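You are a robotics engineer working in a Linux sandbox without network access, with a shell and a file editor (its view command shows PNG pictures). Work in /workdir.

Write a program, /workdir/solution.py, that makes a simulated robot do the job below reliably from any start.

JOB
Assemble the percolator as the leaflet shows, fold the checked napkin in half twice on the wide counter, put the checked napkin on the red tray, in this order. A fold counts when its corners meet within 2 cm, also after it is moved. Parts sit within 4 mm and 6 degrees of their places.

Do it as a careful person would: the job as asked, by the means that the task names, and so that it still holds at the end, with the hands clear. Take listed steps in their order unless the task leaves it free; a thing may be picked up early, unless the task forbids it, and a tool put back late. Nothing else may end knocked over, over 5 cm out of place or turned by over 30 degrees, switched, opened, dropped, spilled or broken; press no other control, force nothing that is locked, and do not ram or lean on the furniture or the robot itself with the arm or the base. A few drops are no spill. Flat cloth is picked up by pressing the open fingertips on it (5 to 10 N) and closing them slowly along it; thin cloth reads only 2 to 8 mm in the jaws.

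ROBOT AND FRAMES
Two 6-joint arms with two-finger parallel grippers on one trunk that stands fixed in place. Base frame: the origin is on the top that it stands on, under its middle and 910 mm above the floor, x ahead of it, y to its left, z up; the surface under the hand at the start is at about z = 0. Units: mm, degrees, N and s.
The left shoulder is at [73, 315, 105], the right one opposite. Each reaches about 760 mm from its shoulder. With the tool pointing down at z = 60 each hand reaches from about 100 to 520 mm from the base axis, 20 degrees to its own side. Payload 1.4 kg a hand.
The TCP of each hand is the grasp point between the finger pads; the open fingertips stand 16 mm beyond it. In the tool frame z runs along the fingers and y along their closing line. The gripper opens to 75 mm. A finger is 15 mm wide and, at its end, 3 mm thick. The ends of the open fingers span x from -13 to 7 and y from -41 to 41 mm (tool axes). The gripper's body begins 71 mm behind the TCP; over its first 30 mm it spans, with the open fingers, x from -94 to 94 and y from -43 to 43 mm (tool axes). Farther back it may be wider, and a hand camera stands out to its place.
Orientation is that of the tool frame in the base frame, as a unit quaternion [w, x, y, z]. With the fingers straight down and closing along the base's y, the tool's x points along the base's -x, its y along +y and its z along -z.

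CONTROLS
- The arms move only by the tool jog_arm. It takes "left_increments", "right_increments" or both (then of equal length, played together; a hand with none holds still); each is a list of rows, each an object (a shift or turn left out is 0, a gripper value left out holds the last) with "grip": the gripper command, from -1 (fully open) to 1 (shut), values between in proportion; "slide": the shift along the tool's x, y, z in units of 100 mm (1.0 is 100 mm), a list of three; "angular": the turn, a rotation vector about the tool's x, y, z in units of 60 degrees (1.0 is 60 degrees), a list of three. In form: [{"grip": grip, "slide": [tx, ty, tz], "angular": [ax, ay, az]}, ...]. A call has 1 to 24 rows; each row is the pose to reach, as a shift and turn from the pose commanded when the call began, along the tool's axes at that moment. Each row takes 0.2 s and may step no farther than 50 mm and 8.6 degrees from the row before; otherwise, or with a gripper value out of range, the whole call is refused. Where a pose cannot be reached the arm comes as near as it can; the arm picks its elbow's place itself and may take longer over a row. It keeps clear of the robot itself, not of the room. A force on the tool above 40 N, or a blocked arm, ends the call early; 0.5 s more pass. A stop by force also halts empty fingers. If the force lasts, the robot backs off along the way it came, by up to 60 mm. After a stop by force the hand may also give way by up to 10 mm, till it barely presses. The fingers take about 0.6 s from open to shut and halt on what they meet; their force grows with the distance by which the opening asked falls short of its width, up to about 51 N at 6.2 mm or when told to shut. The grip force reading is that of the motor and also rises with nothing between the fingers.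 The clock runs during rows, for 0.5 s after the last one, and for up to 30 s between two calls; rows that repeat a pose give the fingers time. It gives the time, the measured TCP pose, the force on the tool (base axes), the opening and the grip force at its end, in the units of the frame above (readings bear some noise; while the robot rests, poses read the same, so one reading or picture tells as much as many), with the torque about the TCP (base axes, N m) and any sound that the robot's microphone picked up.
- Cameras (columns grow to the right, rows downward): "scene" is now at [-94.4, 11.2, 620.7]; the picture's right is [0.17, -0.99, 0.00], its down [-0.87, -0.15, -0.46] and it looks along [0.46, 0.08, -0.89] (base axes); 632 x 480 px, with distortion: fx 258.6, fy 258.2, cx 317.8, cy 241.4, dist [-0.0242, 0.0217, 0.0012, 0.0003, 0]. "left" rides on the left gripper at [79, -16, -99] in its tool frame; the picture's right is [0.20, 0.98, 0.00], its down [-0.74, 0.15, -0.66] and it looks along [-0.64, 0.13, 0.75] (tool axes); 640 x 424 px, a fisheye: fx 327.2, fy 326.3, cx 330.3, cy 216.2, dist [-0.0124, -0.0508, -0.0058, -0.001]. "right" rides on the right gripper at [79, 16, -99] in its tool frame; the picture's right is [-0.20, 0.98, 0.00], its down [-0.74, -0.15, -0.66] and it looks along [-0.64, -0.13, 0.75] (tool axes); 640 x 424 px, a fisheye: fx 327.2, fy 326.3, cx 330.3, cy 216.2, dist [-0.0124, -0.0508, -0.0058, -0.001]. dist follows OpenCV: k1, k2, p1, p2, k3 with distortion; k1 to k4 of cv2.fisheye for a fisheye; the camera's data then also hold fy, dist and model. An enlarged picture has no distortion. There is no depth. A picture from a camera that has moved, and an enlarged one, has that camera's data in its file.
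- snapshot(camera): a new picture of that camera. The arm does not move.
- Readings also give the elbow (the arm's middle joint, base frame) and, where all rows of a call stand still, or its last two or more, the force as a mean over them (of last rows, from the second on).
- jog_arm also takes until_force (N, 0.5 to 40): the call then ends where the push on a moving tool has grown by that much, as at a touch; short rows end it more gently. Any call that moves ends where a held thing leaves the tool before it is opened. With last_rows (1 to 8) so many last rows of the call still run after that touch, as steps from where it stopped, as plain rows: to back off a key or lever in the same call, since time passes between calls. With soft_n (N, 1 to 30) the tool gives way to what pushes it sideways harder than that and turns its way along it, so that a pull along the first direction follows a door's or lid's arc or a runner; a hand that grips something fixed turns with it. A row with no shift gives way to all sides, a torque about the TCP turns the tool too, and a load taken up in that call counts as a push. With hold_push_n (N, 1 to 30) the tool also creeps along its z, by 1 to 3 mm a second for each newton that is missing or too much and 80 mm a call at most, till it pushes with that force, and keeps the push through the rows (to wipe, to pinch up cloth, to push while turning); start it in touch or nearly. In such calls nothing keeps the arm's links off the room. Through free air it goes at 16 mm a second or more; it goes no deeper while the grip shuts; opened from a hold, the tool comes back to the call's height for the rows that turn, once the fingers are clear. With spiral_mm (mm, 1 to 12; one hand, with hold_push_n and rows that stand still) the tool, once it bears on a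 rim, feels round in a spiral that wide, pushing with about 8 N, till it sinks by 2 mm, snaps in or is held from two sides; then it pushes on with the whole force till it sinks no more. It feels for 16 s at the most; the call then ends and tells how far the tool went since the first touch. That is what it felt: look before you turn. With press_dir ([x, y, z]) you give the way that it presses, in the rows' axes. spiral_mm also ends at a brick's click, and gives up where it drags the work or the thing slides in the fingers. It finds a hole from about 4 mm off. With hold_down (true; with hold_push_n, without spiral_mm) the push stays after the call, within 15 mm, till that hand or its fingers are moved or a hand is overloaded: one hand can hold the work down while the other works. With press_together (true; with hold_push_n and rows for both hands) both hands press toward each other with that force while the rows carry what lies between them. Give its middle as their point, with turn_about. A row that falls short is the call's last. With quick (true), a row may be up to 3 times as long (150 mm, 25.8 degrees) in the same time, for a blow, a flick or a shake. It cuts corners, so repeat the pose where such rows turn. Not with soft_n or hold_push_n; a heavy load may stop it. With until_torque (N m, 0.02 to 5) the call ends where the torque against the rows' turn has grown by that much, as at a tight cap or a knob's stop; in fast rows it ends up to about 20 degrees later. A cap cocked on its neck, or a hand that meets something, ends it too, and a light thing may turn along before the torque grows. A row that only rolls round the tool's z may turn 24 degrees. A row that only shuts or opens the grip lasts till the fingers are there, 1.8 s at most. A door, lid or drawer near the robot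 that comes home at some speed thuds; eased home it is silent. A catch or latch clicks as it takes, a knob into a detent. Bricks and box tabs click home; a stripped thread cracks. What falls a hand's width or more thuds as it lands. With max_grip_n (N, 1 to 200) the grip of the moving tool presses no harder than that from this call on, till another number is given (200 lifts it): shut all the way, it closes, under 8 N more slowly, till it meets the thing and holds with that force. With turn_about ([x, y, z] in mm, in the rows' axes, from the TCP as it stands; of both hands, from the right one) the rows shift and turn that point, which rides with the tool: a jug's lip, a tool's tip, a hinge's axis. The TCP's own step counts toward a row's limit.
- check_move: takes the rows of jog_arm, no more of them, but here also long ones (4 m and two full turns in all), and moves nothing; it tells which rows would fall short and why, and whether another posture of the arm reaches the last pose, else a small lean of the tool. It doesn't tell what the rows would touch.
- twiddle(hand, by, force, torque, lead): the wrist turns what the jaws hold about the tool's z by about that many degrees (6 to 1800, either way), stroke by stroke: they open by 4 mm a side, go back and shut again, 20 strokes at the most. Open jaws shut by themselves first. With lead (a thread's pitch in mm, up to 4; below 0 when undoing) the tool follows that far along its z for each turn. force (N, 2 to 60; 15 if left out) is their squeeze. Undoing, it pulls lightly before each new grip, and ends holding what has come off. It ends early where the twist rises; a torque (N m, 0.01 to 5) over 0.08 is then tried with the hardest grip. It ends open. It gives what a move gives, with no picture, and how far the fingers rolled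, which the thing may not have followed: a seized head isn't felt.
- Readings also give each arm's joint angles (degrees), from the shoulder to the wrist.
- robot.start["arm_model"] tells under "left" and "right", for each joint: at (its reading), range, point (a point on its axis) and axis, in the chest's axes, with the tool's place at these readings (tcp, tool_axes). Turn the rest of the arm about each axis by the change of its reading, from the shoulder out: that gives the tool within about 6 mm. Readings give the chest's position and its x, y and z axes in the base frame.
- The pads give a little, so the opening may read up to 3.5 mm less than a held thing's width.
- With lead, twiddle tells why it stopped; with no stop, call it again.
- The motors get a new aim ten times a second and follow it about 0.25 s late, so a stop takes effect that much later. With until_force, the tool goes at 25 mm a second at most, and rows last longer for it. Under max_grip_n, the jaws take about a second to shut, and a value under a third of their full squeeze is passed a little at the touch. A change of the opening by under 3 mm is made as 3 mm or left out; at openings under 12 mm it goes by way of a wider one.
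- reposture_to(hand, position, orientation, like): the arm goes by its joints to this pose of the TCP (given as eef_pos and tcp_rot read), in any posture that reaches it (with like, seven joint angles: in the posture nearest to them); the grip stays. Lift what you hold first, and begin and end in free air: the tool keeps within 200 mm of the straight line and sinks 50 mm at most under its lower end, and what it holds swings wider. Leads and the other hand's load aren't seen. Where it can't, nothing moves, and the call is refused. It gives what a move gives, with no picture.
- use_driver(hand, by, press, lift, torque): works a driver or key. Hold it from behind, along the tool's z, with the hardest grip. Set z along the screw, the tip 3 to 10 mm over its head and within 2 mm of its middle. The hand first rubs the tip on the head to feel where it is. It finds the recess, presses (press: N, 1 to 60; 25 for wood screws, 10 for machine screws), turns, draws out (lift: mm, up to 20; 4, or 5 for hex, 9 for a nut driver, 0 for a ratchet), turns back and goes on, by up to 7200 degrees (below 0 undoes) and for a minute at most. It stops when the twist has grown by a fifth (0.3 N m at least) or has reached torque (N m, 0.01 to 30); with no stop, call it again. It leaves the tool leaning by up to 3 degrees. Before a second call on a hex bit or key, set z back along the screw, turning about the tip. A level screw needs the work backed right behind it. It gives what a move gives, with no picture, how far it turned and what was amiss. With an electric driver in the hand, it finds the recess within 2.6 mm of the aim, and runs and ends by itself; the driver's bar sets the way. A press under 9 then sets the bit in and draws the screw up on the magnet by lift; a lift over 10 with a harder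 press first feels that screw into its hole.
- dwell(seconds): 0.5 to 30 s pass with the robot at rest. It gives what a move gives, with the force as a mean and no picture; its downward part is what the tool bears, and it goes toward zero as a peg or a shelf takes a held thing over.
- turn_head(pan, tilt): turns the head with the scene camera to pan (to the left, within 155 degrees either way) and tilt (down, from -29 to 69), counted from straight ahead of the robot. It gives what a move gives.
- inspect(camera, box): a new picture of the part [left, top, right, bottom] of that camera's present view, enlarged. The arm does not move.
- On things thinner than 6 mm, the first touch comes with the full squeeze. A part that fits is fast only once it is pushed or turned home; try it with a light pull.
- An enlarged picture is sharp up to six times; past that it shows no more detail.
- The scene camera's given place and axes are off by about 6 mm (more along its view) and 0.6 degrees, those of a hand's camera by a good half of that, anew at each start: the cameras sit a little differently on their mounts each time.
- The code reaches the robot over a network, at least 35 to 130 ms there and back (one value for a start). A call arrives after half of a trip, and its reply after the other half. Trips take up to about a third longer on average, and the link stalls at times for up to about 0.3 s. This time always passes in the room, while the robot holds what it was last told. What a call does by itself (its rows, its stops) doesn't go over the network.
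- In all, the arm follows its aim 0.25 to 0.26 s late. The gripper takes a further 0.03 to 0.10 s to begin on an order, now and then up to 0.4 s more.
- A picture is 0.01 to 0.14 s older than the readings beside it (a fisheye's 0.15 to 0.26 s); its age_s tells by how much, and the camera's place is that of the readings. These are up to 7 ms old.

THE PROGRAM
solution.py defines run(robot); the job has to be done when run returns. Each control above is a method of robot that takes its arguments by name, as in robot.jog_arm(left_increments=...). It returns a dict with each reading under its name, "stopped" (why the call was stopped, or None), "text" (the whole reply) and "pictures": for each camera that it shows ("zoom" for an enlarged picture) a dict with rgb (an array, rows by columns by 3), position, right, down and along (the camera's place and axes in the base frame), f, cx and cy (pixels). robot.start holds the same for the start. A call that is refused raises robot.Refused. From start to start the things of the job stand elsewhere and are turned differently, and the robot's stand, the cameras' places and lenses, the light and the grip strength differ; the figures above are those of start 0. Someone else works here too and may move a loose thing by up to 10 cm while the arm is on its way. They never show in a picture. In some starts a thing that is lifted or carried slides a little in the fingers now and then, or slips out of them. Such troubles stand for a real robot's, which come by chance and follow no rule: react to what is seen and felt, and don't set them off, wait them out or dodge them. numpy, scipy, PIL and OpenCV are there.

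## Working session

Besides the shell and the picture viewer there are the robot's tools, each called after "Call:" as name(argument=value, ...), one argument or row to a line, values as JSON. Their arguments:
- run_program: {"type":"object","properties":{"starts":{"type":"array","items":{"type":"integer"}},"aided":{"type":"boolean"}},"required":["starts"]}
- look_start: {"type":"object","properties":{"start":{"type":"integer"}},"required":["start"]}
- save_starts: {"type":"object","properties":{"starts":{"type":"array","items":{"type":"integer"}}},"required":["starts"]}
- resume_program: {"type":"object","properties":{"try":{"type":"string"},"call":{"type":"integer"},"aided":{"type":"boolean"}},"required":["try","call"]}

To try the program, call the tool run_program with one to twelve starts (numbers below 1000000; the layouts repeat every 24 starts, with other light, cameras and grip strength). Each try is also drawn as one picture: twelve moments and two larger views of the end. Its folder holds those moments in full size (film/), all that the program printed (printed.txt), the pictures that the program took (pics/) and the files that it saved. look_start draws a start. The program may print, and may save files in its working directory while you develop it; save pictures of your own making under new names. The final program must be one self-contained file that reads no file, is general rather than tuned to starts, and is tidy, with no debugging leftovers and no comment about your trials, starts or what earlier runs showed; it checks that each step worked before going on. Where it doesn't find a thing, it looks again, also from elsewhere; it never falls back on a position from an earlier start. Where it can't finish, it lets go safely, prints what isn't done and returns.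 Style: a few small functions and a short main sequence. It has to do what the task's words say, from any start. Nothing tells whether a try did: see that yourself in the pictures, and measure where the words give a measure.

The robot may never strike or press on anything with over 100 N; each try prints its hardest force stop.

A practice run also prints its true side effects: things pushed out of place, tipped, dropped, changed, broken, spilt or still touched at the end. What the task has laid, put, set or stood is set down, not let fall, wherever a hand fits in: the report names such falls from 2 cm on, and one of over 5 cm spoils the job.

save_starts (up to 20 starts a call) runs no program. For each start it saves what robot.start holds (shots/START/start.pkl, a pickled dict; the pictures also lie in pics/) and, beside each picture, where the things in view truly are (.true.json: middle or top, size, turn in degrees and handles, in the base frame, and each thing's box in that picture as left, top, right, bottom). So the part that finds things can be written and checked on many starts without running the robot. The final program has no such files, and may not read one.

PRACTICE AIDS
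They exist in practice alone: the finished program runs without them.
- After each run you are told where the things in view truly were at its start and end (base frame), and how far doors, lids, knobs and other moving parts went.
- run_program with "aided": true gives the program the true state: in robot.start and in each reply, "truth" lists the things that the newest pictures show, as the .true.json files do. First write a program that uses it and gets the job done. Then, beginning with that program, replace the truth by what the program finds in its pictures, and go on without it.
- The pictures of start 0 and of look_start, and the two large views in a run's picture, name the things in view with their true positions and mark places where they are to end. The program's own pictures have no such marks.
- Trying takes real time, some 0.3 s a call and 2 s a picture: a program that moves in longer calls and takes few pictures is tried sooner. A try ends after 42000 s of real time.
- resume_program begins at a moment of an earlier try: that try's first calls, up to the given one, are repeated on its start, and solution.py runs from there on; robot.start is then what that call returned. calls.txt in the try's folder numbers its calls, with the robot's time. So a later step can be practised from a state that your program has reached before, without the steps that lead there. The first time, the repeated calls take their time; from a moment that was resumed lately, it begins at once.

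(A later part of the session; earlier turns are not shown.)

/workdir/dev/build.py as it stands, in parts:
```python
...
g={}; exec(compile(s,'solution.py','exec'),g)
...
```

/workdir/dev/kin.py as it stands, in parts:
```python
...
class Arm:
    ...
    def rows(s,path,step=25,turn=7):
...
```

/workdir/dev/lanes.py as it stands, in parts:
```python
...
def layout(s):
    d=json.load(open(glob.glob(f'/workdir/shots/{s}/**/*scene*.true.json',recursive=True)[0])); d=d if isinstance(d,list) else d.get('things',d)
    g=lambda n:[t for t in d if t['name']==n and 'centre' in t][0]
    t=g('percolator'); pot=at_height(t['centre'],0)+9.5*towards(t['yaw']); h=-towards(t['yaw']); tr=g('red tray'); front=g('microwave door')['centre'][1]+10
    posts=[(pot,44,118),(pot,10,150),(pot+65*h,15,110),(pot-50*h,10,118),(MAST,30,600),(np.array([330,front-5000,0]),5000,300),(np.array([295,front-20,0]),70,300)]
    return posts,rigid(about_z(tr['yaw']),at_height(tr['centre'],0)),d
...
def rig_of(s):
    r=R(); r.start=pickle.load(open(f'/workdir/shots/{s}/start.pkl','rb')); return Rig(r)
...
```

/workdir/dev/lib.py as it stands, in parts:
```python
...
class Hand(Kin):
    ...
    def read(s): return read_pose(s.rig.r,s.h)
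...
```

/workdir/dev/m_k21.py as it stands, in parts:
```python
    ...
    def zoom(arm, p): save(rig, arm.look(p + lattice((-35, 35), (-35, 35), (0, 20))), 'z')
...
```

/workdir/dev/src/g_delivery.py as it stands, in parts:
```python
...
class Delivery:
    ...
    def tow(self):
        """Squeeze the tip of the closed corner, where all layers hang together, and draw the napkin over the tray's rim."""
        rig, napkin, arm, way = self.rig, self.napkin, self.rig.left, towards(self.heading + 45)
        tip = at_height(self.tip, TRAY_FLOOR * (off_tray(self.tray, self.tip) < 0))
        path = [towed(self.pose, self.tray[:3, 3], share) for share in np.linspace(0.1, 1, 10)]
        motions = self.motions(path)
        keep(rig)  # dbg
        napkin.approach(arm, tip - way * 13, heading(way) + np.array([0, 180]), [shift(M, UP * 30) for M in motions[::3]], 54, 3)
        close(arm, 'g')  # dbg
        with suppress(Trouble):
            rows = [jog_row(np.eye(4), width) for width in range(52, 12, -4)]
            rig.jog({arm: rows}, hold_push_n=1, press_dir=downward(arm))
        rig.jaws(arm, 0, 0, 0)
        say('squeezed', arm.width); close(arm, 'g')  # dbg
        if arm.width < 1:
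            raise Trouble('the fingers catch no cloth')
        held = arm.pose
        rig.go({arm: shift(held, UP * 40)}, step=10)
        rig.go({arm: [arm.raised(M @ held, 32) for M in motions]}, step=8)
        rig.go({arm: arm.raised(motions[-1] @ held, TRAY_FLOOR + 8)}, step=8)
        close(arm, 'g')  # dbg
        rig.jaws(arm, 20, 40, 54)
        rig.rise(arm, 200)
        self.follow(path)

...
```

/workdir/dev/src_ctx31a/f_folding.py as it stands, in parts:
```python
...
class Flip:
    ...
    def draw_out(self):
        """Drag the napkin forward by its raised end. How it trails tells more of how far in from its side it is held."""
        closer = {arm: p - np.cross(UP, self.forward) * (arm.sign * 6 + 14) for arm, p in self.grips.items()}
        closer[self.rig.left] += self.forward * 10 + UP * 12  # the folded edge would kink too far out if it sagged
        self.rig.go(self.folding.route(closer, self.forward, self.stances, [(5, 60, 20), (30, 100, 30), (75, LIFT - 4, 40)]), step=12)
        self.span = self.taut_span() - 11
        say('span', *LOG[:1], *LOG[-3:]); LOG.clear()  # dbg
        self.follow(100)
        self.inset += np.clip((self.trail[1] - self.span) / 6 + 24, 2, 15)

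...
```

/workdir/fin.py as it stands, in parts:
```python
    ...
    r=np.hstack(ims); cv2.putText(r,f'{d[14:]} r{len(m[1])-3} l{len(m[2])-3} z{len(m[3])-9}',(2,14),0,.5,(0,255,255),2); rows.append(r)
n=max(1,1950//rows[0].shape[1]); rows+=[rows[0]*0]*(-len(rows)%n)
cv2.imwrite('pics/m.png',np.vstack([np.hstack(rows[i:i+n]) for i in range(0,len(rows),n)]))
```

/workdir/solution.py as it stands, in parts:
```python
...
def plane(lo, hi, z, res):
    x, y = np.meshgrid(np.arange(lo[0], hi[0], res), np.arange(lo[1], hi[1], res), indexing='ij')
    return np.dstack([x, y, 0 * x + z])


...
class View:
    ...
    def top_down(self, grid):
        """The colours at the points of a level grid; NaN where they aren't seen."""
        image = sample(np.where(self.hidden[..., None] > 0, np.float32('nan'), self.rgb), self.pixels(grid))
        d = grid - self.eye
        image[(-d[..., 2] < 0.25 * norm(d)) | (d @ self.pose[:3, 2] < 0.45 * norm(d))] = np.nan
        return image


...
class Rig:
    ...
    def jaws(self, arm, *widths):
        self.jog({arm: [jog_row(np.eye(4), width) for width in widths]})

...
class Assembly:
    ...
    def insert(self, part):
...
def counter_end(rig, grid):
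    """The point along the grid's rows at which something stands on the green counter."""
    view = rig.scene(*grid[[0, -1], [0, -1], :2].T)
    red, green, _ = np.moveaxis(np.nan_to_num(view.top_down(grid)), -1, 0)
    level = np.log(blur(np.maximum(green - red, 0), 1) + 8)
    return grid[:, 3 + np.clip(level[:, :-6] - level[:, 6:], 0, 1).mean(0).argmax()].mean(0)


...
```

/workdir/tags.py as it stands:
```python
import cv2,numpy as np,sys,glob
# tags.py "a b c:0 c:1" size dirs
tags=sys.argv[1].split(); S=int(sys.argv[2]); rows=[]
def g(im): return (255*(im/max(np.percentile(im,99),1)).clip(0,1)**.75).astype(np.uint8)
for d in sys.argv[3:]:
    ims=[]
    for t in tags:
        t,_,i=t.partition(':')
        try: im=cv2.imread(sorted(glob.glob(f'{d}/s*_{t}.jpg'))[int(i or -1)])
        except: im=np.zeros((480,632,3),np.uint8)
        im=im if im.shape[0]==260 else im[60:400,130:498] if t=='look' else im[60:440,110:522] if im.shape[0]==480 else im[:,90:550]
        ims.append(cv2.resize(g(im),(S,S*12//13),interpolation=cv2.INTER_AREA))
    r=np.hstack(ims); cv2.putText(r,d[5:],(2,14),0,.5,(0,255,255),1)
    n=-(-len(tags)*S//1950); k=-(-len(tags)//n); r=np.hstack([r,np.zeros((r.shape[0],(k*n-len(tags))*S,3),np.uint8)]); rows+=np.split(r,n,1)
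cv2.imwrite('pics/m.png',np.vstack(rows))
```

View /workdir/pics/m.png

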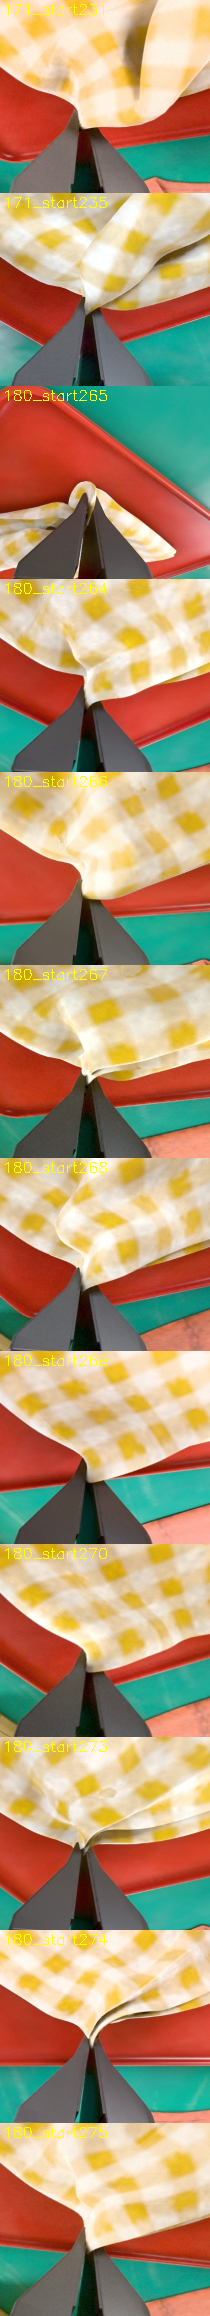

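```bash
cd /workdir && python3 - <<'E'
s=open('tags.py').read()
s=s.replace("cv2.imwrite('pics/m.png',np.vstack(rows))","n=max(1,1950//rows[0].shape[1]); rows+=[rows[0]*0]*(-len(rows)%n)\ncv2.imwrite('pics/m.png',np.vstack([np.hstack(rows[i:i+n]) for i in range(0,len(rows),n)]))")
open('tags.py','w').write(s)
E
python3 tags.py "g:0 g:1 g:2" 215 runs/171_start23{1,5} runs/180_start26{5,4,6,7,8,9} runs/180_start27{0,3,4,5} runs/171_start2{28,32,34}
```

```text
(no output)
```

View /workdir/pics/m.png

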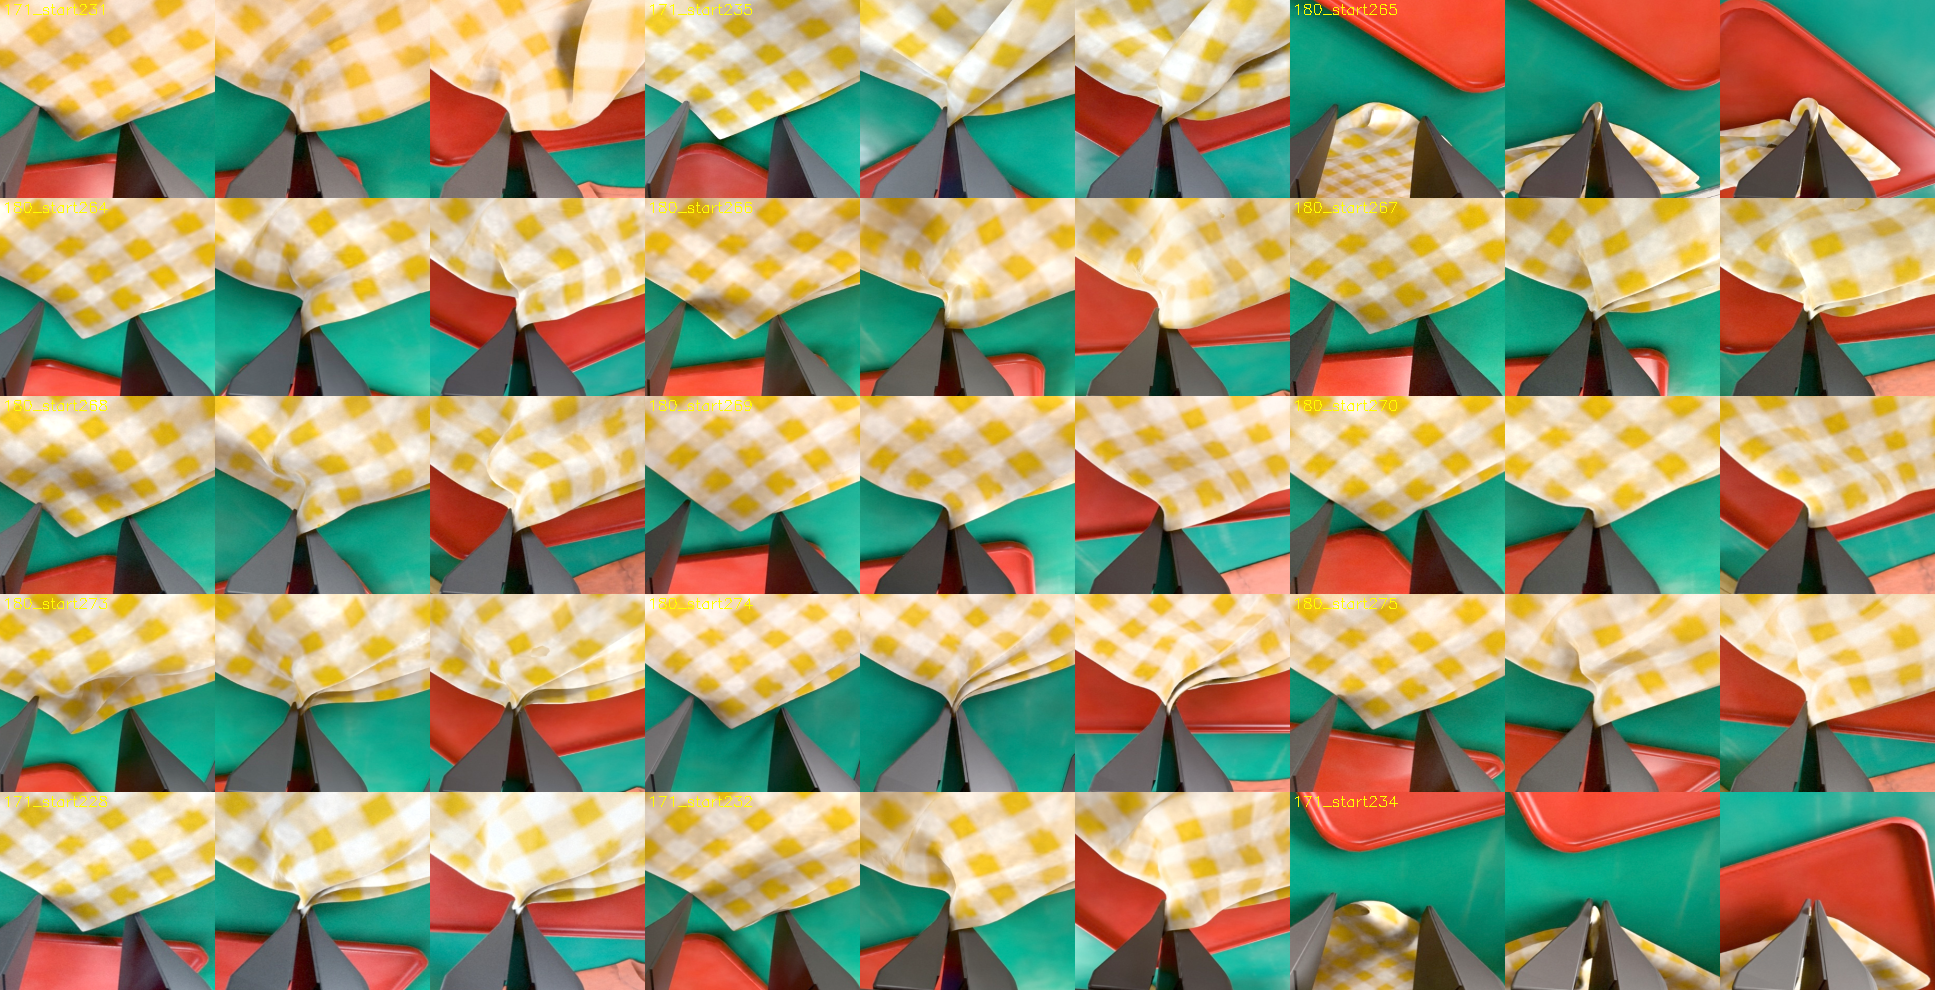

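```bash
cd /workdir && cat tow.py; python3 tow.py 171; python3 tow.py 180; cat dev/src/b_robot.py | sed -n '/^class Rig/,/^def downward/p'
```

```text
import sys,re,glob,json,numpy as np
A=[]
for n in sys.argv[1].split(','):
  for d in sorted(glob.glob(f'runs/{n}_start*')):
    L=open(d+'/out.txt').read().split('\n'); i=[k for k,l in enumerate(L) if l.startswith('down')]
    if not i: continue
    S=[]
    for l in L[i[-1]:]:
        m=re.search(r'\[\[.*\]\]',l)
        if l.startswith('look') and m and len(json.loads(m[0]))==4: S.append(np.array(json.loads(m[0]))@[1,1j])
        if l.startswith('squeezed'): S.append(None)
    k=[j for j,s in enumerate(S) if s is None]
    if not k or k[-1]==len(S)-1: continue
    a=S[0]; out=[]
    for b in (S[k[0]-1],S[k[0]+1],S[-1]):
        if b is None: b=S[-1]
        b=min((b*1j**q for q in range(4)),key=lambda b:2*abs((b[2]-b[1])-(a[2]-a[1]))+abs(b-a).sum()*.5)
        out.append(((b-b[1])-(a-a[1]))[[0,3,2]])
    A.append(out)
    if len(sys.argv)>2: print(d[5:],*[' '.join('%d,%d'%(z.real,z.imag) for z in o)+' |' for o in [(a-a[1])[[0,3,2]]]+out])
A=np.array(A); print('median change (outer, inner, N2): before tow, after tow, end'); print(np.median(A.real,0),np.median(A.imag,0),A.real.std(0).round(1),A.imag.std(0).round(1),sep='\n')
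median change (outer, inner, N2): before tow, after tow, end
[[-1.  -2.   0. ]
 [ 3.   3.   2. ]
 [ 3.5  2.5  2. ]]
[[-1.  -1.   0.5]
 [-3.   1.5  2. ]
 [-3.   0.5  1.5]]
[[5.  4.4 1. ]
 [4.2 8.1 1.3]
 [4.3 4.4 2.6]]
[[ 4.6  8.4  2. ]
 [ 6.8 10.6  2.1]
 [10.1  5.4  1.1]]
median change (outer, inner, N2): before tow, after tow, end
[[ 1.  -1.5  0. ]
 [ 5.   1.5  1. ]
 [ 4.5  1.5  1.5]]
[[-4.5 -1.   0. ]
 [-4.5 -1.   1. ]
 [-4.5  0.   1. ]]
[[3.2 4.8 0.7]
 [7.1 6.1 1.7]
 [7.1 6.2 1.8]]
[[4.1 2.9 1.2]
 [4.6 6.4 0.8]
 [4.8 6.5 1. ]]
class Rig:
    """Both arms and the scene camera."""

    def __init__(self, robot):
        self.robot, self.clicked, self.on_cloth = robot, False, False
        self.arms = self.left, self.right = Arm(self, 'left'), Arm(self, 'right')
        self.lens = View(robot.start['pictures']['scene'])
        for arm in self.arms:
            arm.update(robot.start)

    def jog(self, rows, **options):
        """Play the rows, and tell whether all of them ran. Cloth that springs off the pads merely ends the call."""
        try:
            reply = self.robot.jog_arm(**{arm.side + '_increments': r for arm, r in rows.items()}, **options)
        except self.robot.Refused as refusal:
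            say('REFUSED', str(refusal)[:200])  # dbg
            raise Trouble(str(refusal))
        for arm in self.arms:
            arm.update(reply)
        self.clicked |= bool(re.search('^heard.*(snap|click)', reply['text'], re.MULTILINE))
        notes = [l[:230] for l in reply['text'].split('\n') if 'reach' in l or 'leant' in l or l.startswith('heard')]  # dbg
        if reply['stopped'] or notes: say('NOTE', str(reply['stopped'])[:130], notes)  # dbg
        if reply['stopped'] and not (self.on_cloth and 'left the tool' in reply['stopped']):
            raise Trouble(reply['stopped'])
        return not reply['stopped']

    def go(self, paths, step=40, turn=8, width=None, **options):
        """Lead the arms together through their true poses, by at most `step` mm and `turn` degrees a row."""
        arms = list(paths)
        origin = now = [arm.read for arm in arms]
        rows, stages = [], list(zip(*(path if isinstance(path, list) else [path] for path in paths.values())))
        for goals in stages:
            gaps = np.array([gap(T, arm.chain(arm.solve(goal)[0])[0]) for arm, T, goal in zip(arms, now, goals)])
            n = int(max(*norm(gaps[:, :3]) / step, *np.degrees(norm(gaps[:, 3:])) / turn)) + 1
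            rows += [[nudge(T, d * (i + 1) / n) for T, d in zip(now, gaps)] for i in range(n)]
            now = rows[-1]
        while rows:
            batch = {arm: [jog_row(inv(origin[k]) @ row[k], width) for row in rows[:24]] for k, arm in enumerate(arms)}
            if self.jog(batch, **options):
                origin, rows = rows[:24][-1], rows[24:]
            else:
                passed = np.argmin([norm(gap(arms[0].pose, goals[0])) for goals in stages])
                return self.go(dict(zip(arms, map(list, zip(*stages[passed:])))), step, turn, width, **options)

    def settle(self, goals, tolerance=1.5, **options):
        """Go to the goals, and make up for what the soft joints fall short by."""
        self.go(goals, **options)
        for _ in range(2):
            short = {arm: T for arm, T in goals.items()
                     if norm(gap(arm.pose, T) * [1, 1, 1, 100, 100, 100]) > tolerance}
            if short:
                self.go(short)

    def jaws(self, arm, *widths):
        self.jog({arm: [jog_row(np.eye(4), width) for width in widths]})

    def push(self, arm, force, rows, **options):
        """Press straight down with that force for so many rows."""
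        self.jog({arm: [jog_row(np.eye(4), None)] * rows}, hold_push_n=force, press_dir=downward(arm), **options)

    def level(self, arms, force):
        """Rock the open, pressing hands till the fingertips of each bear about alike."""
        for arm in list(arms) * 8:
            axis = unit(np.cross(arm.pose[:3, 1], UP))
            excess = arm.moment @ axis / max(force * arm.width / 2000, 0.2)
            if abs(excess) > 0.4:
                arm.log.append(round(100 * arm.moment @ axis))  # dbg
                goal = tilted(arm.pose, np.cross(UP, axis), np.clip(excess * abs(excess), -0.6, 0.6))
                self.jog({arm: [jog_row(inv(arm.pose) @ goal, None)] * 2},
                         hold_push_n=force, press_dir=downward(arm), hold_down=True)

    def touch(self, arm, z, force=3, rows=5, **options):
        """Lower the fingertips on to a surface at the height z, and learn the hand's height from it."""
        self.push(arm, force, rows, **options)
        corners = apply(arm.pose, lattice((-8, 6), (-arm.width / 2, arm.width / 2), [16]))
        say('  touch', arm.side, corners[:, 2].min() - z)  # dbg
        arm.learn_height(corners[corners[:, 2].argmin()], z, 0.3)

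    def rise(self, arm, z):
        """Take the hand straight up to the height z, leaning it as far as that needs."""
        if arm.tip[2] < z:
            self.go({arm: [arm.raised(arm.pose, h) for h in np.linspace(arm.tip[2], z, 4)[1:]]}, step=25)

    def withdraw(self):
        """Lower any cloth that is held, let go, and take the hands up."""
        holding = [arm for arm in self.arms if self.on_cloth and 0.5 < arm.width < 12 and arm.tip[2] > 20]
        with suppress(Trouble):
            self.go({arm: arm.raised(arm.pose, 18) for arm in holding}, step=10)
        for arm in self.arms:
            with suppress(Trouble):
                if arm.width < 30:
                    self.jaws(arm, *[arm.width + 15] * 2)
            attempt(self.rise, arm, 200, tries=3)

    def park(self):
        """Hold the hands high, out of the scene camera's way."""
        goals = {arm: tips_at(arm.base + [280, 0, 375], 0, 70) for arm in self.arms}
        self.go({arm: arm.swing(T) for arm, T in goals.items() if norm(gap(arm.pose, T)[:3]) > 30}, step=45)

    def scene(self, xs, ys, zs=(0,)):
        """An enlarged picture of the scene camera that holds this region."""
        return View(self.robot.inspect(camera='scene', box=self.lens.box(lattice(xs, ys, zs)))['pictures']['zoom'])


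def downward(*arms):
```

```bash
cd /workdir && python3 tow.py 171,180 x | head -24 | cut -c10-; cat dev/m_k40.py; cat dev/m_lib.py | sed -n 1,200p | grep -n "^def \|^class " ; sed -n '/^def keep/,/^def [a-j,l-q,s-z]/p' dev/m_lib.py | head -40
```

```text
228 1,6 -9,4 -4,2 | 0,-2 0,0 0,2 | 7,-5 7,-1 1,2 | 4,-5 7,0 2,2 |
229 3,21 0,31 -11,5 | 5,0 -16,-31 3,-6 | 2,-12 -23,-32 4,-5 | 3,-30 -1,-8 10,1 |
230 6,11 -4,11 -6,2 | 0,-4 0,0 0,0 | 6,-10 4,0 2,2 | 6,-11 3,-1 2,0 |
231 -8,10 -7,5 -9,0 | -4,-2 -3,-1 -1,0 | 8,5 5,13 0,3 | 8,5 5,13 0,3 |
232 -6,2 -6,2 -7,3 | -2,-3 -3,-3 0,-1 | 13,-2 8,6 2,1 | 13,-2 8,6 2,1 |
233 -4,8 -2,7 -10,5 | -1,0 -2,-1 -1,1 | 2,1 1,1 1,1 | 2,0 1,0 2,0 |
234 -7,1 -8,0 -9,3 | 1,-5 -2,0 1,1 | 1,-6 -1,2 1,3 | -1,-7 -3,1 0,2 |
235 5,4 8,3 -9,5 | 0,1 -4,-2 1,1 | 6,5 2,4 4,3 | 6,5 2,4 4,3 |
236 -4,17 -12,11 -4,4 | -1,-6 1,0 0,-1 | 4,-11 6,-1 2,0 | 4,-11 6,-1 2,0 |
237 -11,-20 -5,-23 -8,-1 | -2,0 -3,-2 1,1 | -1,8 -7,9 0,3 | -1,8 -7,9 0,3 |
238 -3,8 -6,10 -7,5 | -1,0 0,1 0,1 | -1,-4 1,-4 3,1 | -2,-4 -1,-4 2,1 |
239 -4,15 -4,12 -8,5 | -17,13 1,-1 1,0 | -2,7 4,3 2,2 | -1,7 6,3 3,2 |
264 -4,-4 -13,-8 -7,0 | 0,0 0,2 0,2 | 11,-1 7,8 2,2 | 11,-1 7,8 2,2 |
265 5,-1 -8,-3 -4,-1 | 4,-3 0,2 -1,2 | 5,-4 5,-3 1,0 | 5,-4 5,-3 1,0 |
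266 24,-5 -10,4 -2,-10 | -9,-11 -2,-1 -1,-1 | -19,-12 -6,2 -4,1 | -19,-12 -6,2 -4,1 |
267 -2,4 -12,-3 -10,7 | 1,-7 -1,-1 0,0 | 7,-3 4,10 1,1 | 5,-3 3,10 0,2 |
268 10,0 8,11 -6,5 | -1,0 -1,0 -2,1 | 1,-8 1,-4 1,0 | 1,-8 1,-4 1,0 |
269 4,-5 4,-6 -8,6 | -1,-3 -4,-1 0,1 | 6,1 2,2 3,2 | 6,2 3,4 3,3 |
270 8,-3 12,9 -8,6 | 2,-7 -3,-7 1,-2 | 3,-8 -1,-5 3,1 | 3,-8 -2,-5 3,1 |
271 7,0 15,8 -7,4 | 4,-13 -18,-6 -1,-1 | 4,-11 -16,-15 1,2 | 4,-11 -16,-15 1,2 |
272 -1,4 -12,1 -6,2 | 2,-6 1,-2 0,0 | 6,-2 8,3 1,0 | 6,-2 8,3 1,0 |
273 5,3 6,0 -7,5 | 1,-9 -5,-6 0,0 | 6,-14 0,-6 2,0 | 6,-14 0,-6 2,0 |
274 6,-3 -1,-7 -8,6 | 0,-3 -1,0 0,0 | 4,-5 2,1 1,0 | 0,-5 2,1 2,1 |
275 5,5 5,6 -5,5 | 1,-1 -2,-3 0,1 | 5,-2 1,-3 1,1 | 4,-1 1,-1 2,1 |


def run(robot):
    global LID
    if robot.start['t'] > 1: rig = resume(robot); napkin = Napkin(rig)
    else: rig, napkin = setup(robot)
    LID = POT
    rig.on_cloth = True; F = Folding(napkin)
    try:
        attempt(F.fold, 1, tries=3); attempt(F.fold, 2, tries=1); pic(napkin, 'z')
        keep(rig)
    except Trouble as t: say('FAILED', t)
1:def nap(rig):
4:def start_no(): return int(os.getcwd().split('start')[-1].split('_')[0])
5:def variant(): return start_no() // 24
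6:def shot(rig, tag, full=False):
11:def hand(arm, tag):
13:def keep(rig, *more):
17:def resume(robot):
23:def close(arm, tag):
25:def run_no(): return int(os.path.basename(os.getcwd().split('_start')[0]))
26:def report(N):
32:def setup(robot):
37:def quiet(f, *a):
41:def tent(N):
46:def laid(N):
49:def hung(N):
54:def posts(rig):
59:def rel(N, tag, *pts):
65:def lengths(N, lying, f):
72:def ints(v): return str(np.round(v).astype(int).tolist()).replace(' ', '')
73:def mapped(N): return nap(N.rig)[0] + FIRST['map']
74:def in_tool(N):
76:def track(N, p):
84:def lengths(N, p):
90:def warp(F, v, crease, ex):
97:def pic(napkin, tag): m = napkin.middle; cv2.imwrite(f's999_{tag}.jpg', cv2.resize(napkin.rig.scene(m[0] + np.array([-130, 130]), m[1] + np.array([-150, 150])).rgb[..., ::-1].astype(np.uint8), (632, 480)))
98:def where(rig, f, tag, arm=None):
105:def gathered(N, stage):
115:def hang_log(rig, tag):
def keep(rig, *more):
    pickle.dump(([(a.offsets, a.bias, a.mount, a.cov) for a in rig.arms], dict(rig.robot.start)), open(f'/workdir/dev/cal_{start_no()}.pkl', 'wb'))
    if more: pickle.dump(more[1:], open(f'/workdir/dev/{more[0]}_{start_no()}.pkl', 'wb'))
    pickle.dump(([(a.offsets, a.bias, a.mount, a.cov) for a in rig.arms], more), open(f'/workdir/dev/st/{start_no()}_{rig.robot.t:.1f}.pkl', 'wb'))
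def resume(robot):
    cal, start = pickle.load(open(f'/workdir/dev/cal_{start_no()}.pkl', 'rb')); log = Log(robot); now = log.start; log.start = start; rig = Rig(log)
    import glob; fs = glob.glob(f'/workdir/dev/st/{start_no()}_*.pkl'); off = lambda f: abs(float(f[:-4].split('_')[-1]) - now['t'])
    if fs and off(min(fs, key=off)) < 1.5: cal, rig.more = pickle.load(open(min(fs, key=off), 'rb')); say('resumed with stored state')
    for a, c in zip(rig.arms, cal): a.offsets, a.bias, a.mount, a.cov = c; a.update(now)
    return rig
def close(arm, tag):
```

```bash
cd /workdir && python3 - <<'E'
import sys; sys.path.insert(0,'dev'); from ed import sub
sub('g_delivery.py','tip - way * 13','tip - way * 9','rig.jaws(arm, 0, 0, 0)','rig.jaws(arm, 11, 6, 0, 0, 0)')
sub('f_folding.py','/ 6 + 24, 2, 15)','/ 6 + 22, 0, 14)')
E
python3 dev/build.py --final && python3 -m pyflakes solution.py 2>/dev/null; python3 - <<'E'
import sys,glob; sys.path[:0]=['/workdir','/workdir/dev']
from lanes2 import *
for s in (12,13,14,17,20,23):
    d=f'/workdir/runs/185_start{264+s}'; g=plane((200,-700),(600,-350),0,2)
    v=max(map(view,sorted(glob.glob(d+'/pics/*zoom.png'))[-14:]),key=lambda v:np.isfinite(v.top_down(g[::9,::9])).mean())
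    rig=rig_of(s); got=[]; rig.scene=lambda*a:(got.append(a),v)[1]
    print(s,counter_end(rig,g[:,::-1]).round(),layout(s)[0][-2][0][1]+5000,got[0] if s==12 else '')
E
cp solution.py dev/final_186.py
```

```text
1649 lines
12 [ 399. -586.    0.] -583.0 (array([200, 598]), array([-352, -700]))
13 [ 399. -488.    0.] -483.0 
14 [ 399. -598.    0.] -583.0 
17 [ 399. -500.    0.] -483.0 
20 [ 399. -494.    0.] -483.0 
23 [ 399. -514.    0.] -483.0 
```

Call:
run_program(
  starts=[288,289,290,291,292,293,294,295,296,297,298,299],
)

```text
start 288: the program ran to its end; ended at 687 s after 546 calls; force stops 0; side effects: none; picture: runs/186_start288/film.png
truly, at the start (base frame, mm): percolator middle [365.0, 108.0, 58.0], turned 176.0 degrees; pump stem middle [224.0, 380.0, 56.0], turned 122.0 degrees; coil spring middle [305.0, 354.0, 12.0], turned 122.0 degrees; coffee strainer middle [285.0, 269.0, 22.0], turned 122.0 degrees; spreader disc middle [397.0, 338.0, 10.0], turned 122.0 degrees; percolator lid middle [326.0, 440.0, 24.0], turned 122.0 degrees; checked napkin middle [422.0, -206.0, 0.0], its own corners [[238.0, -36.0, 1.0], [255.0, -379.0, 1.0], [597.0, -368.0, 1.0], [579.0, -26.0, 1.0]], 100% lying open; wide counter top [400.0, 70.0, 0.0], turned -90.0 degrees; red tray top [307.0, 360.0, 4.0], turned 122.0 degrees; red tray middle [307.0, 360.0, 6.0], turned 122.0 degrees; microwave door middle [481.0, -493.0, 144.0], turned to 0.0 degrees (shut 0.0, open 100.0); microwave time dial middle [236.0, -468.0, 149.0], turned to 0.0 degrees (shut 0.0, open 330.0); microwave stop button middle [258.0, -477.0, 47.0], slid to -0.0 (shut 0.0, open 2.0); microwave start button middle [214.0, -477.0, 47.0], slid to -0.0 (shut 0.0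, open 2.0); orange t-shirt middle [195.0, 794.0, 2.0], its own corners (two of the hem, then the upper outer ends) [[362.0, 1025.0, 2.0], [29.0, 1025.0, 2.0], [-57.0, 679.0, 3.0], [447.0, 679.0, 3.0]], the middle of its top edge [195.0, 591.0, 2.0], 100% lying open; microwave turntable middle [472.0, -663.0, 49.0], turned to 0.0 degrees (shut 0.0, open 90.0)
truly, at the end (base frame, mm): percolator middle [366.0, 108.0, 58.0], turned 176.0 degrees; percolator lid middle [356.0, 109.0, 129.0], turned 60.0 degrees; checked napkin middle [289.0, 338.0, 8.0], its own corners [[264.0, 225.0, 6.0], [262.0, 231.0, 5.0], [259.0, 233.0, 5.0], [254.0, 225.0, 7.0]], 26% lying open; wide counter top [400.0, 70.0, 0.0], turned -90.0 degrees; red tray top [307.0, 360.0, 4.0], turned 122.0 degrees; microwave time dial middle [236.0, -468.0, 149.0], turned to 0.0 degrees (shut 0.0, open 330.0); microwave door middle [481.0, -493.0, 144.0], turned to 0.0 degrees (shut 0.0, open 100.0); microwave stop button middle [258.0, -477.0, 47.0], slid to -0.0 (shut 0.0, open 2.0); red tray middle [307.0, 360.0, 6.0], turned 122.0 degrees; microwave start button middle [214.0, -477.0, 47.0], slid to -0.0 (shut 0.0, open 2.0); glass dish middle [425.0, -678.0, 296.0], turned 180.0 degrees
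truly, parts that move: microwave door turns from 0 (shut) to 100 (open) degrees: 0 at the start, 0 to 0 on the way, 0 at the end; microwave time dial turns from 0 (shut) to 330 (open) degrees: 0 at the start, 0 to 0 on the way, 0 at the end; microwave stop button slides from 0 (shut) to 2 (open) mm: -0 at the start, -0 to -0 on the way, -0 at the end; microwave start button slides from 0 (shut) to 2 (open) mm: -0 at the start, -0 to -0 on the way, -0 at the end; microwave turntable turns from 0 (shut) to 90 (open) degrees: 0 at the start, 0 to 0 on the way, 0 at the end; toaster cancel button slides from 0 (shut) to 2 (open) mm: -0 at the start, -0 to -0 on the way, -0 at the end; toaster browning dial turns from 0 (shut) to 250 (open) degrees: 100 at the start, 100 to 100 on the way, 100 at the end; peninsula middle drawer slides from 0 (shut) to 382 (open) mm: 0 at the start, 0 to 0 on the way, 0 at the end

start 289: the program ran to its end; ended at 648 s after 511 calls; force stops 0; side effects: none; picture: runs/186_start289/film.png
truly, at the start (base frame, mm): percolator middle [271.0, 50.0, 58.0], turned -2.0 degrees; pump stem middle [380.0, 369.0, 56.0], turned 3.0 degrees; coil spring middle [319.0, 310.0, 12.0], turned 3.0 degrees; coffee strainer middle [254.0, 368.0, 22.0], turned 3.0 degrees; spreader disc middle [261.0, 237.0, 10.0], turned 3.0 degrees; percolator lid middle [385.0, 251.0, 24.0], turned 3.0 degrees; checked napkin middle [390.0, -229.0, 0.0], its own corners [[187.0, -82.0, 1.0], [245.0, -421.0, 1.0], [583.0, -370.0, 1.0], [525.0, -31.0, 1.0]], 100% lying open; wide counter top [400.0, 20.0, 0.0], turned -90.0 degrees; red tray top [324.0, 306.0, 4.0], turned 3.0 degrees; red tray middle [324.0, 306.0, 6.0], turned 3.0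 degrees; microwave door middle [481.0, -543.0, 144.0], turned to 0.0 degrees (shut 0.0, open 100.0); microwave time dial middle [236.0, -518.0, 149.0], turned to 0.0 degrees (shut 0.0, open 330.0); microwave stop button middle [258.0, -527.0, 47.0], slid to -0.0 (shut 0.0, open 2.0); microwave start button middle [214.0, -527.0, 47.0], slid to -0.0 (shut 0.0, open 2.0); percolator leaflet middle [699.0, 154.0, 133.0], turned -96.0 degrees; splint basket middle [630.0, 630.0, 43.0], turned -180.0 degrees
truly, at the end (base frame, mm): percolator middle [271.0, 49.0, 58.0], turned -1.0 degrees; percolator lid middle [281.0, 49.0, 129.0], turned -37.0 degrees; checked napkin middle [311.0, 316.0, 9.0], its own corners [[366.0, 225.0, 21.0], [365.0, 226.0, 5.0], [363.0, 221.0, 6.0], [368.0, 227.0, 17.0]], 26% lying open; wide counter top [400.0, 20.0, 0.0], turned -90.0 degrees; red tray top [324.0, 306.0, 4.0], turned 3.0 degrees; microwave time dial middle [236.0, -518.0, 149.0], turned to 0.0 degrees (shut 0.0, open 330.0); red tray middle [324.0, 306.0, 6.0], turned 3.0 degrees; microwave door middle [481.0, -543.0, 144.0], turned to 0.0 degrees (shut 0.0, open 100.0); microwave stop button middle [258.0, -527.0, 47.0], slid to -0.0 (shut 0.0, open 2.0); microwave start button middle [214.0, -527.0, 47.0], slid to -0.0 (shut 0.0, open 2.0)
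truly, parts that move: microwave door turns from 0 (shut) to 100 (open) degrees: 0 at the start, 0 to 0 on the way, 0 at the end; microwave time dial turns from 0 (shut) to 330 (open) degrees: 0 at the start, 0 to 0 on the way, 0 at the end; microwave stop button slides from 0 (shut) to 2 (open) mm: -0 at the start, -0 to -0 on the way, -0 at the end; microwave start button slides from 0 (shut) to 2 (open) mm: -0 at the start, -0 to -0 on the way, -0 at the end; microwave turntable turns from 0 (shut) to 90 (open) degrees: 0 at the start, 0 to 0 on the way, 0 at the end; toaster cancel button slides from 0 (shut) to 2 (open) mm: -0 at the start, -0 to -0 on the way, -0 at the end; toaster browning dial turns from 0 (shut) to 250 (open) degrees: 100 at the start, 100 to 100 on the way, 100 at the end; back bar stool seat turns from -90 (shut) to 90 (open) degrees: 0 at the start, 0 to 0 on the way, 0 at the end

start 290: the program ran to its end; ended at 651 s after 491 calls; force stops 0; side effects: none; picture: runs/186_start290/film.png
truly, at the start (base frame, mm): percolator middle [431.0, 58.0, 58.0], turned 157.0 degrees; pump stem middle [255.0, 235.0, 56.0], turned 179.0 degrees; coil spring middle [320.0, 289.0, 12.0], turned 179.0 degrees; coffee strainer middle [381.0, 226.0, 22.0], turned 179.0 degrees; spreader disc middle [383.0, 358.0, 10.0], turned 179.0 degrees; percolator lid middle [259.0, 353.0, 24.0], turned 179.0 degrees; checked napkin middle [412.0, -269.0, 0.0], its own corners [[240.0, -87.0, 1.0], [234.0, -430.0, 1.0], [575.0, -442.0, 1.0], [582.0, -100.0, 1.0]], 100% lying open; wide counter top [400.0, 20.0, 0.0], turned -90.0 degrees; red tray top [316.0, 294.0, 4.0], turned 179.0 degrees; red tray middle [316.0, 294.0,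 6.0], turned 179.0 degrees; microwave door middle [481.0, -543.0, 144.0], turned to 0.0 degrees (shut 0.0, open 100.0); microwave time dial middle [236.0, -518.0, 149.0], turned to 0.0 degrees (shut 0.0, open 330.0); microwave stop button middle [258.0, -527.0, 47.0], slid to -0.0 (shut 0.0, open 2.0); microwave start button middle [214.0, -527.0, 47.0], slid to -0.0 (shut 0.0, open 2.0); percolator leaflet middle [741.0, 104.0, 133.0], turned -89.0 degrees; splint basket middle [630.0, 630.0, 43.0], turned -180.0 degrees
truly, at the end (base frame, mm): percolator middle [431.0, 59.0, 58.0], turned 155.0 degrees; percolator lid middle [423.0, 63.0, 129.0], turned 100.0 degrees; checked napkin middle [296.0, 284.0, 8.0], its own corners [[222.0, 204.0, 8.0], [222.0, 204.0, 5.0], [215.0, 210.0, 5.0], [219.0, 200.0, 16.0]], 26% lying open; wide counter top [400.0, 20.0, 0.0], turned -90.0 degrees; red tray top [316.0, 293.0, 4.0], turned 179.0 degrees; microwave time dial middle [236.0, -518.0, 149.0], turned to 0.0 degrees (shut 0.0, open 330.0); microwave door middle [481.0, -543.0, 144.0], turned to 0.0 degrees (shut 0.0, open 100.0); red tray middle [316.0, 293.0, 6.0], turned 179.0 degrees; microwave stop button middle [258.0, -527.0, 47.0], slid to -0.0 (shut 0.0, open 2.0); microwave start button middle [214.0, -527.0, 47.0], slid to -0.0 (shut 0.0, open 2.0); glass dish middle [425.0, -728.0, 296.0], turned 180.0 degrees
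truly, parts that move: microwave door turns from 0 (shut) to 100 (open) degrees: 0 at the start, 0 to 0 on the way, 0 at the end; microwave time dial turns from 0 (shut) to 330 (open) degrees: 0 at the start, 0 to 0 on the way, 0 at the end; microwave stop button slides from 0 (shut) to 2 (open) mm: -0 at the start, -0 to -0 on the way, -0 at the end; microwave start button slides from 0 (shut) to 2 (open) mm: -0 at the start, -0 to -0 on the way, -0 at the end; microwave turntable turns from 0 (shut) to 90 (open) degrees: 0 at the start, 0 to 0 on the way, 0 at the end; toaster cancel button slides from 0 (shut) to 2 (open) mm: -0 at the start, -0 to -0 on the way, -0 at the end; toaster browning dial turns from 0 (shut) to 250 (open) degrees: 100 at the start, 100 to 100 on the way, 100 at the end

start 291: the program ran to its end; ended at 651 s after 474 calls; force stops 0; side effects: none; picture: runs/186_start291/film.png
truly, at the start (base frame, mm): percolator middle [441.0, 120.0, 58.0], turned -131.0 degrees; pump stem middle [281.0, 349.0, 56.0], turned -178.0 degrees; coffee strainer middle [407.0, 349.0, 22.0], turned -178.0 degrees; spreader disc middle [402.0, 480.0, 10.0], turned -178.0 degrees; percolator lid middle [278.0, 467.0, 24.0], turned -178.0 degrees; checked napkin middle [392.0, -166.0, 0.0], its own corners [[164.0, -63.0, 1.0], [288.0, -384.0, 1.0], [609.0, -266.0, 1.0], [486.0, 54.0, 1.0]], 100% lying open; wide counter top [400.0, 70.0, 0.0], turned -90.0 degrees; red tray top [339.0, 412.0, 4.0], turned -178.0 degrees; red tray middle [339.0, 412.0, 6.0], turned -178.0 degrees; microwave door middle [481.0, -493.0, 144.0], turned to 0.0 degrees (shut 0.0, open 100.0); microwave time dial middle [236.0, -468.0, 149.0],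 turned to 0.0 degrees (shut 0.0, open 330.0); microwave stop button middle [258.0, -477.0, 47.0], slid to -0.0 (shut 0.0, open 2.0); microwave start button middle [214.0, -477.0, 47.0], slid to -0.0 (shut 0.0, open 2.0); orange t-shirt middle [195.0, 794.0, 2.0], its own corners (two of the hem, then the upper outer ends) [[362.0, 1025.0, 2.0], [29.0, 1025.0, 2.0], [-57.0, 679.0, 3.0], [447.0, 679.0, 3.0]], the middle of its top edge [195.0, 591.0, 2.0], 100% lying open; microwave turntable middle [472.0, -663.0, 49.0], turned to 0.0 degrees (shut 0.0, open 90.0)
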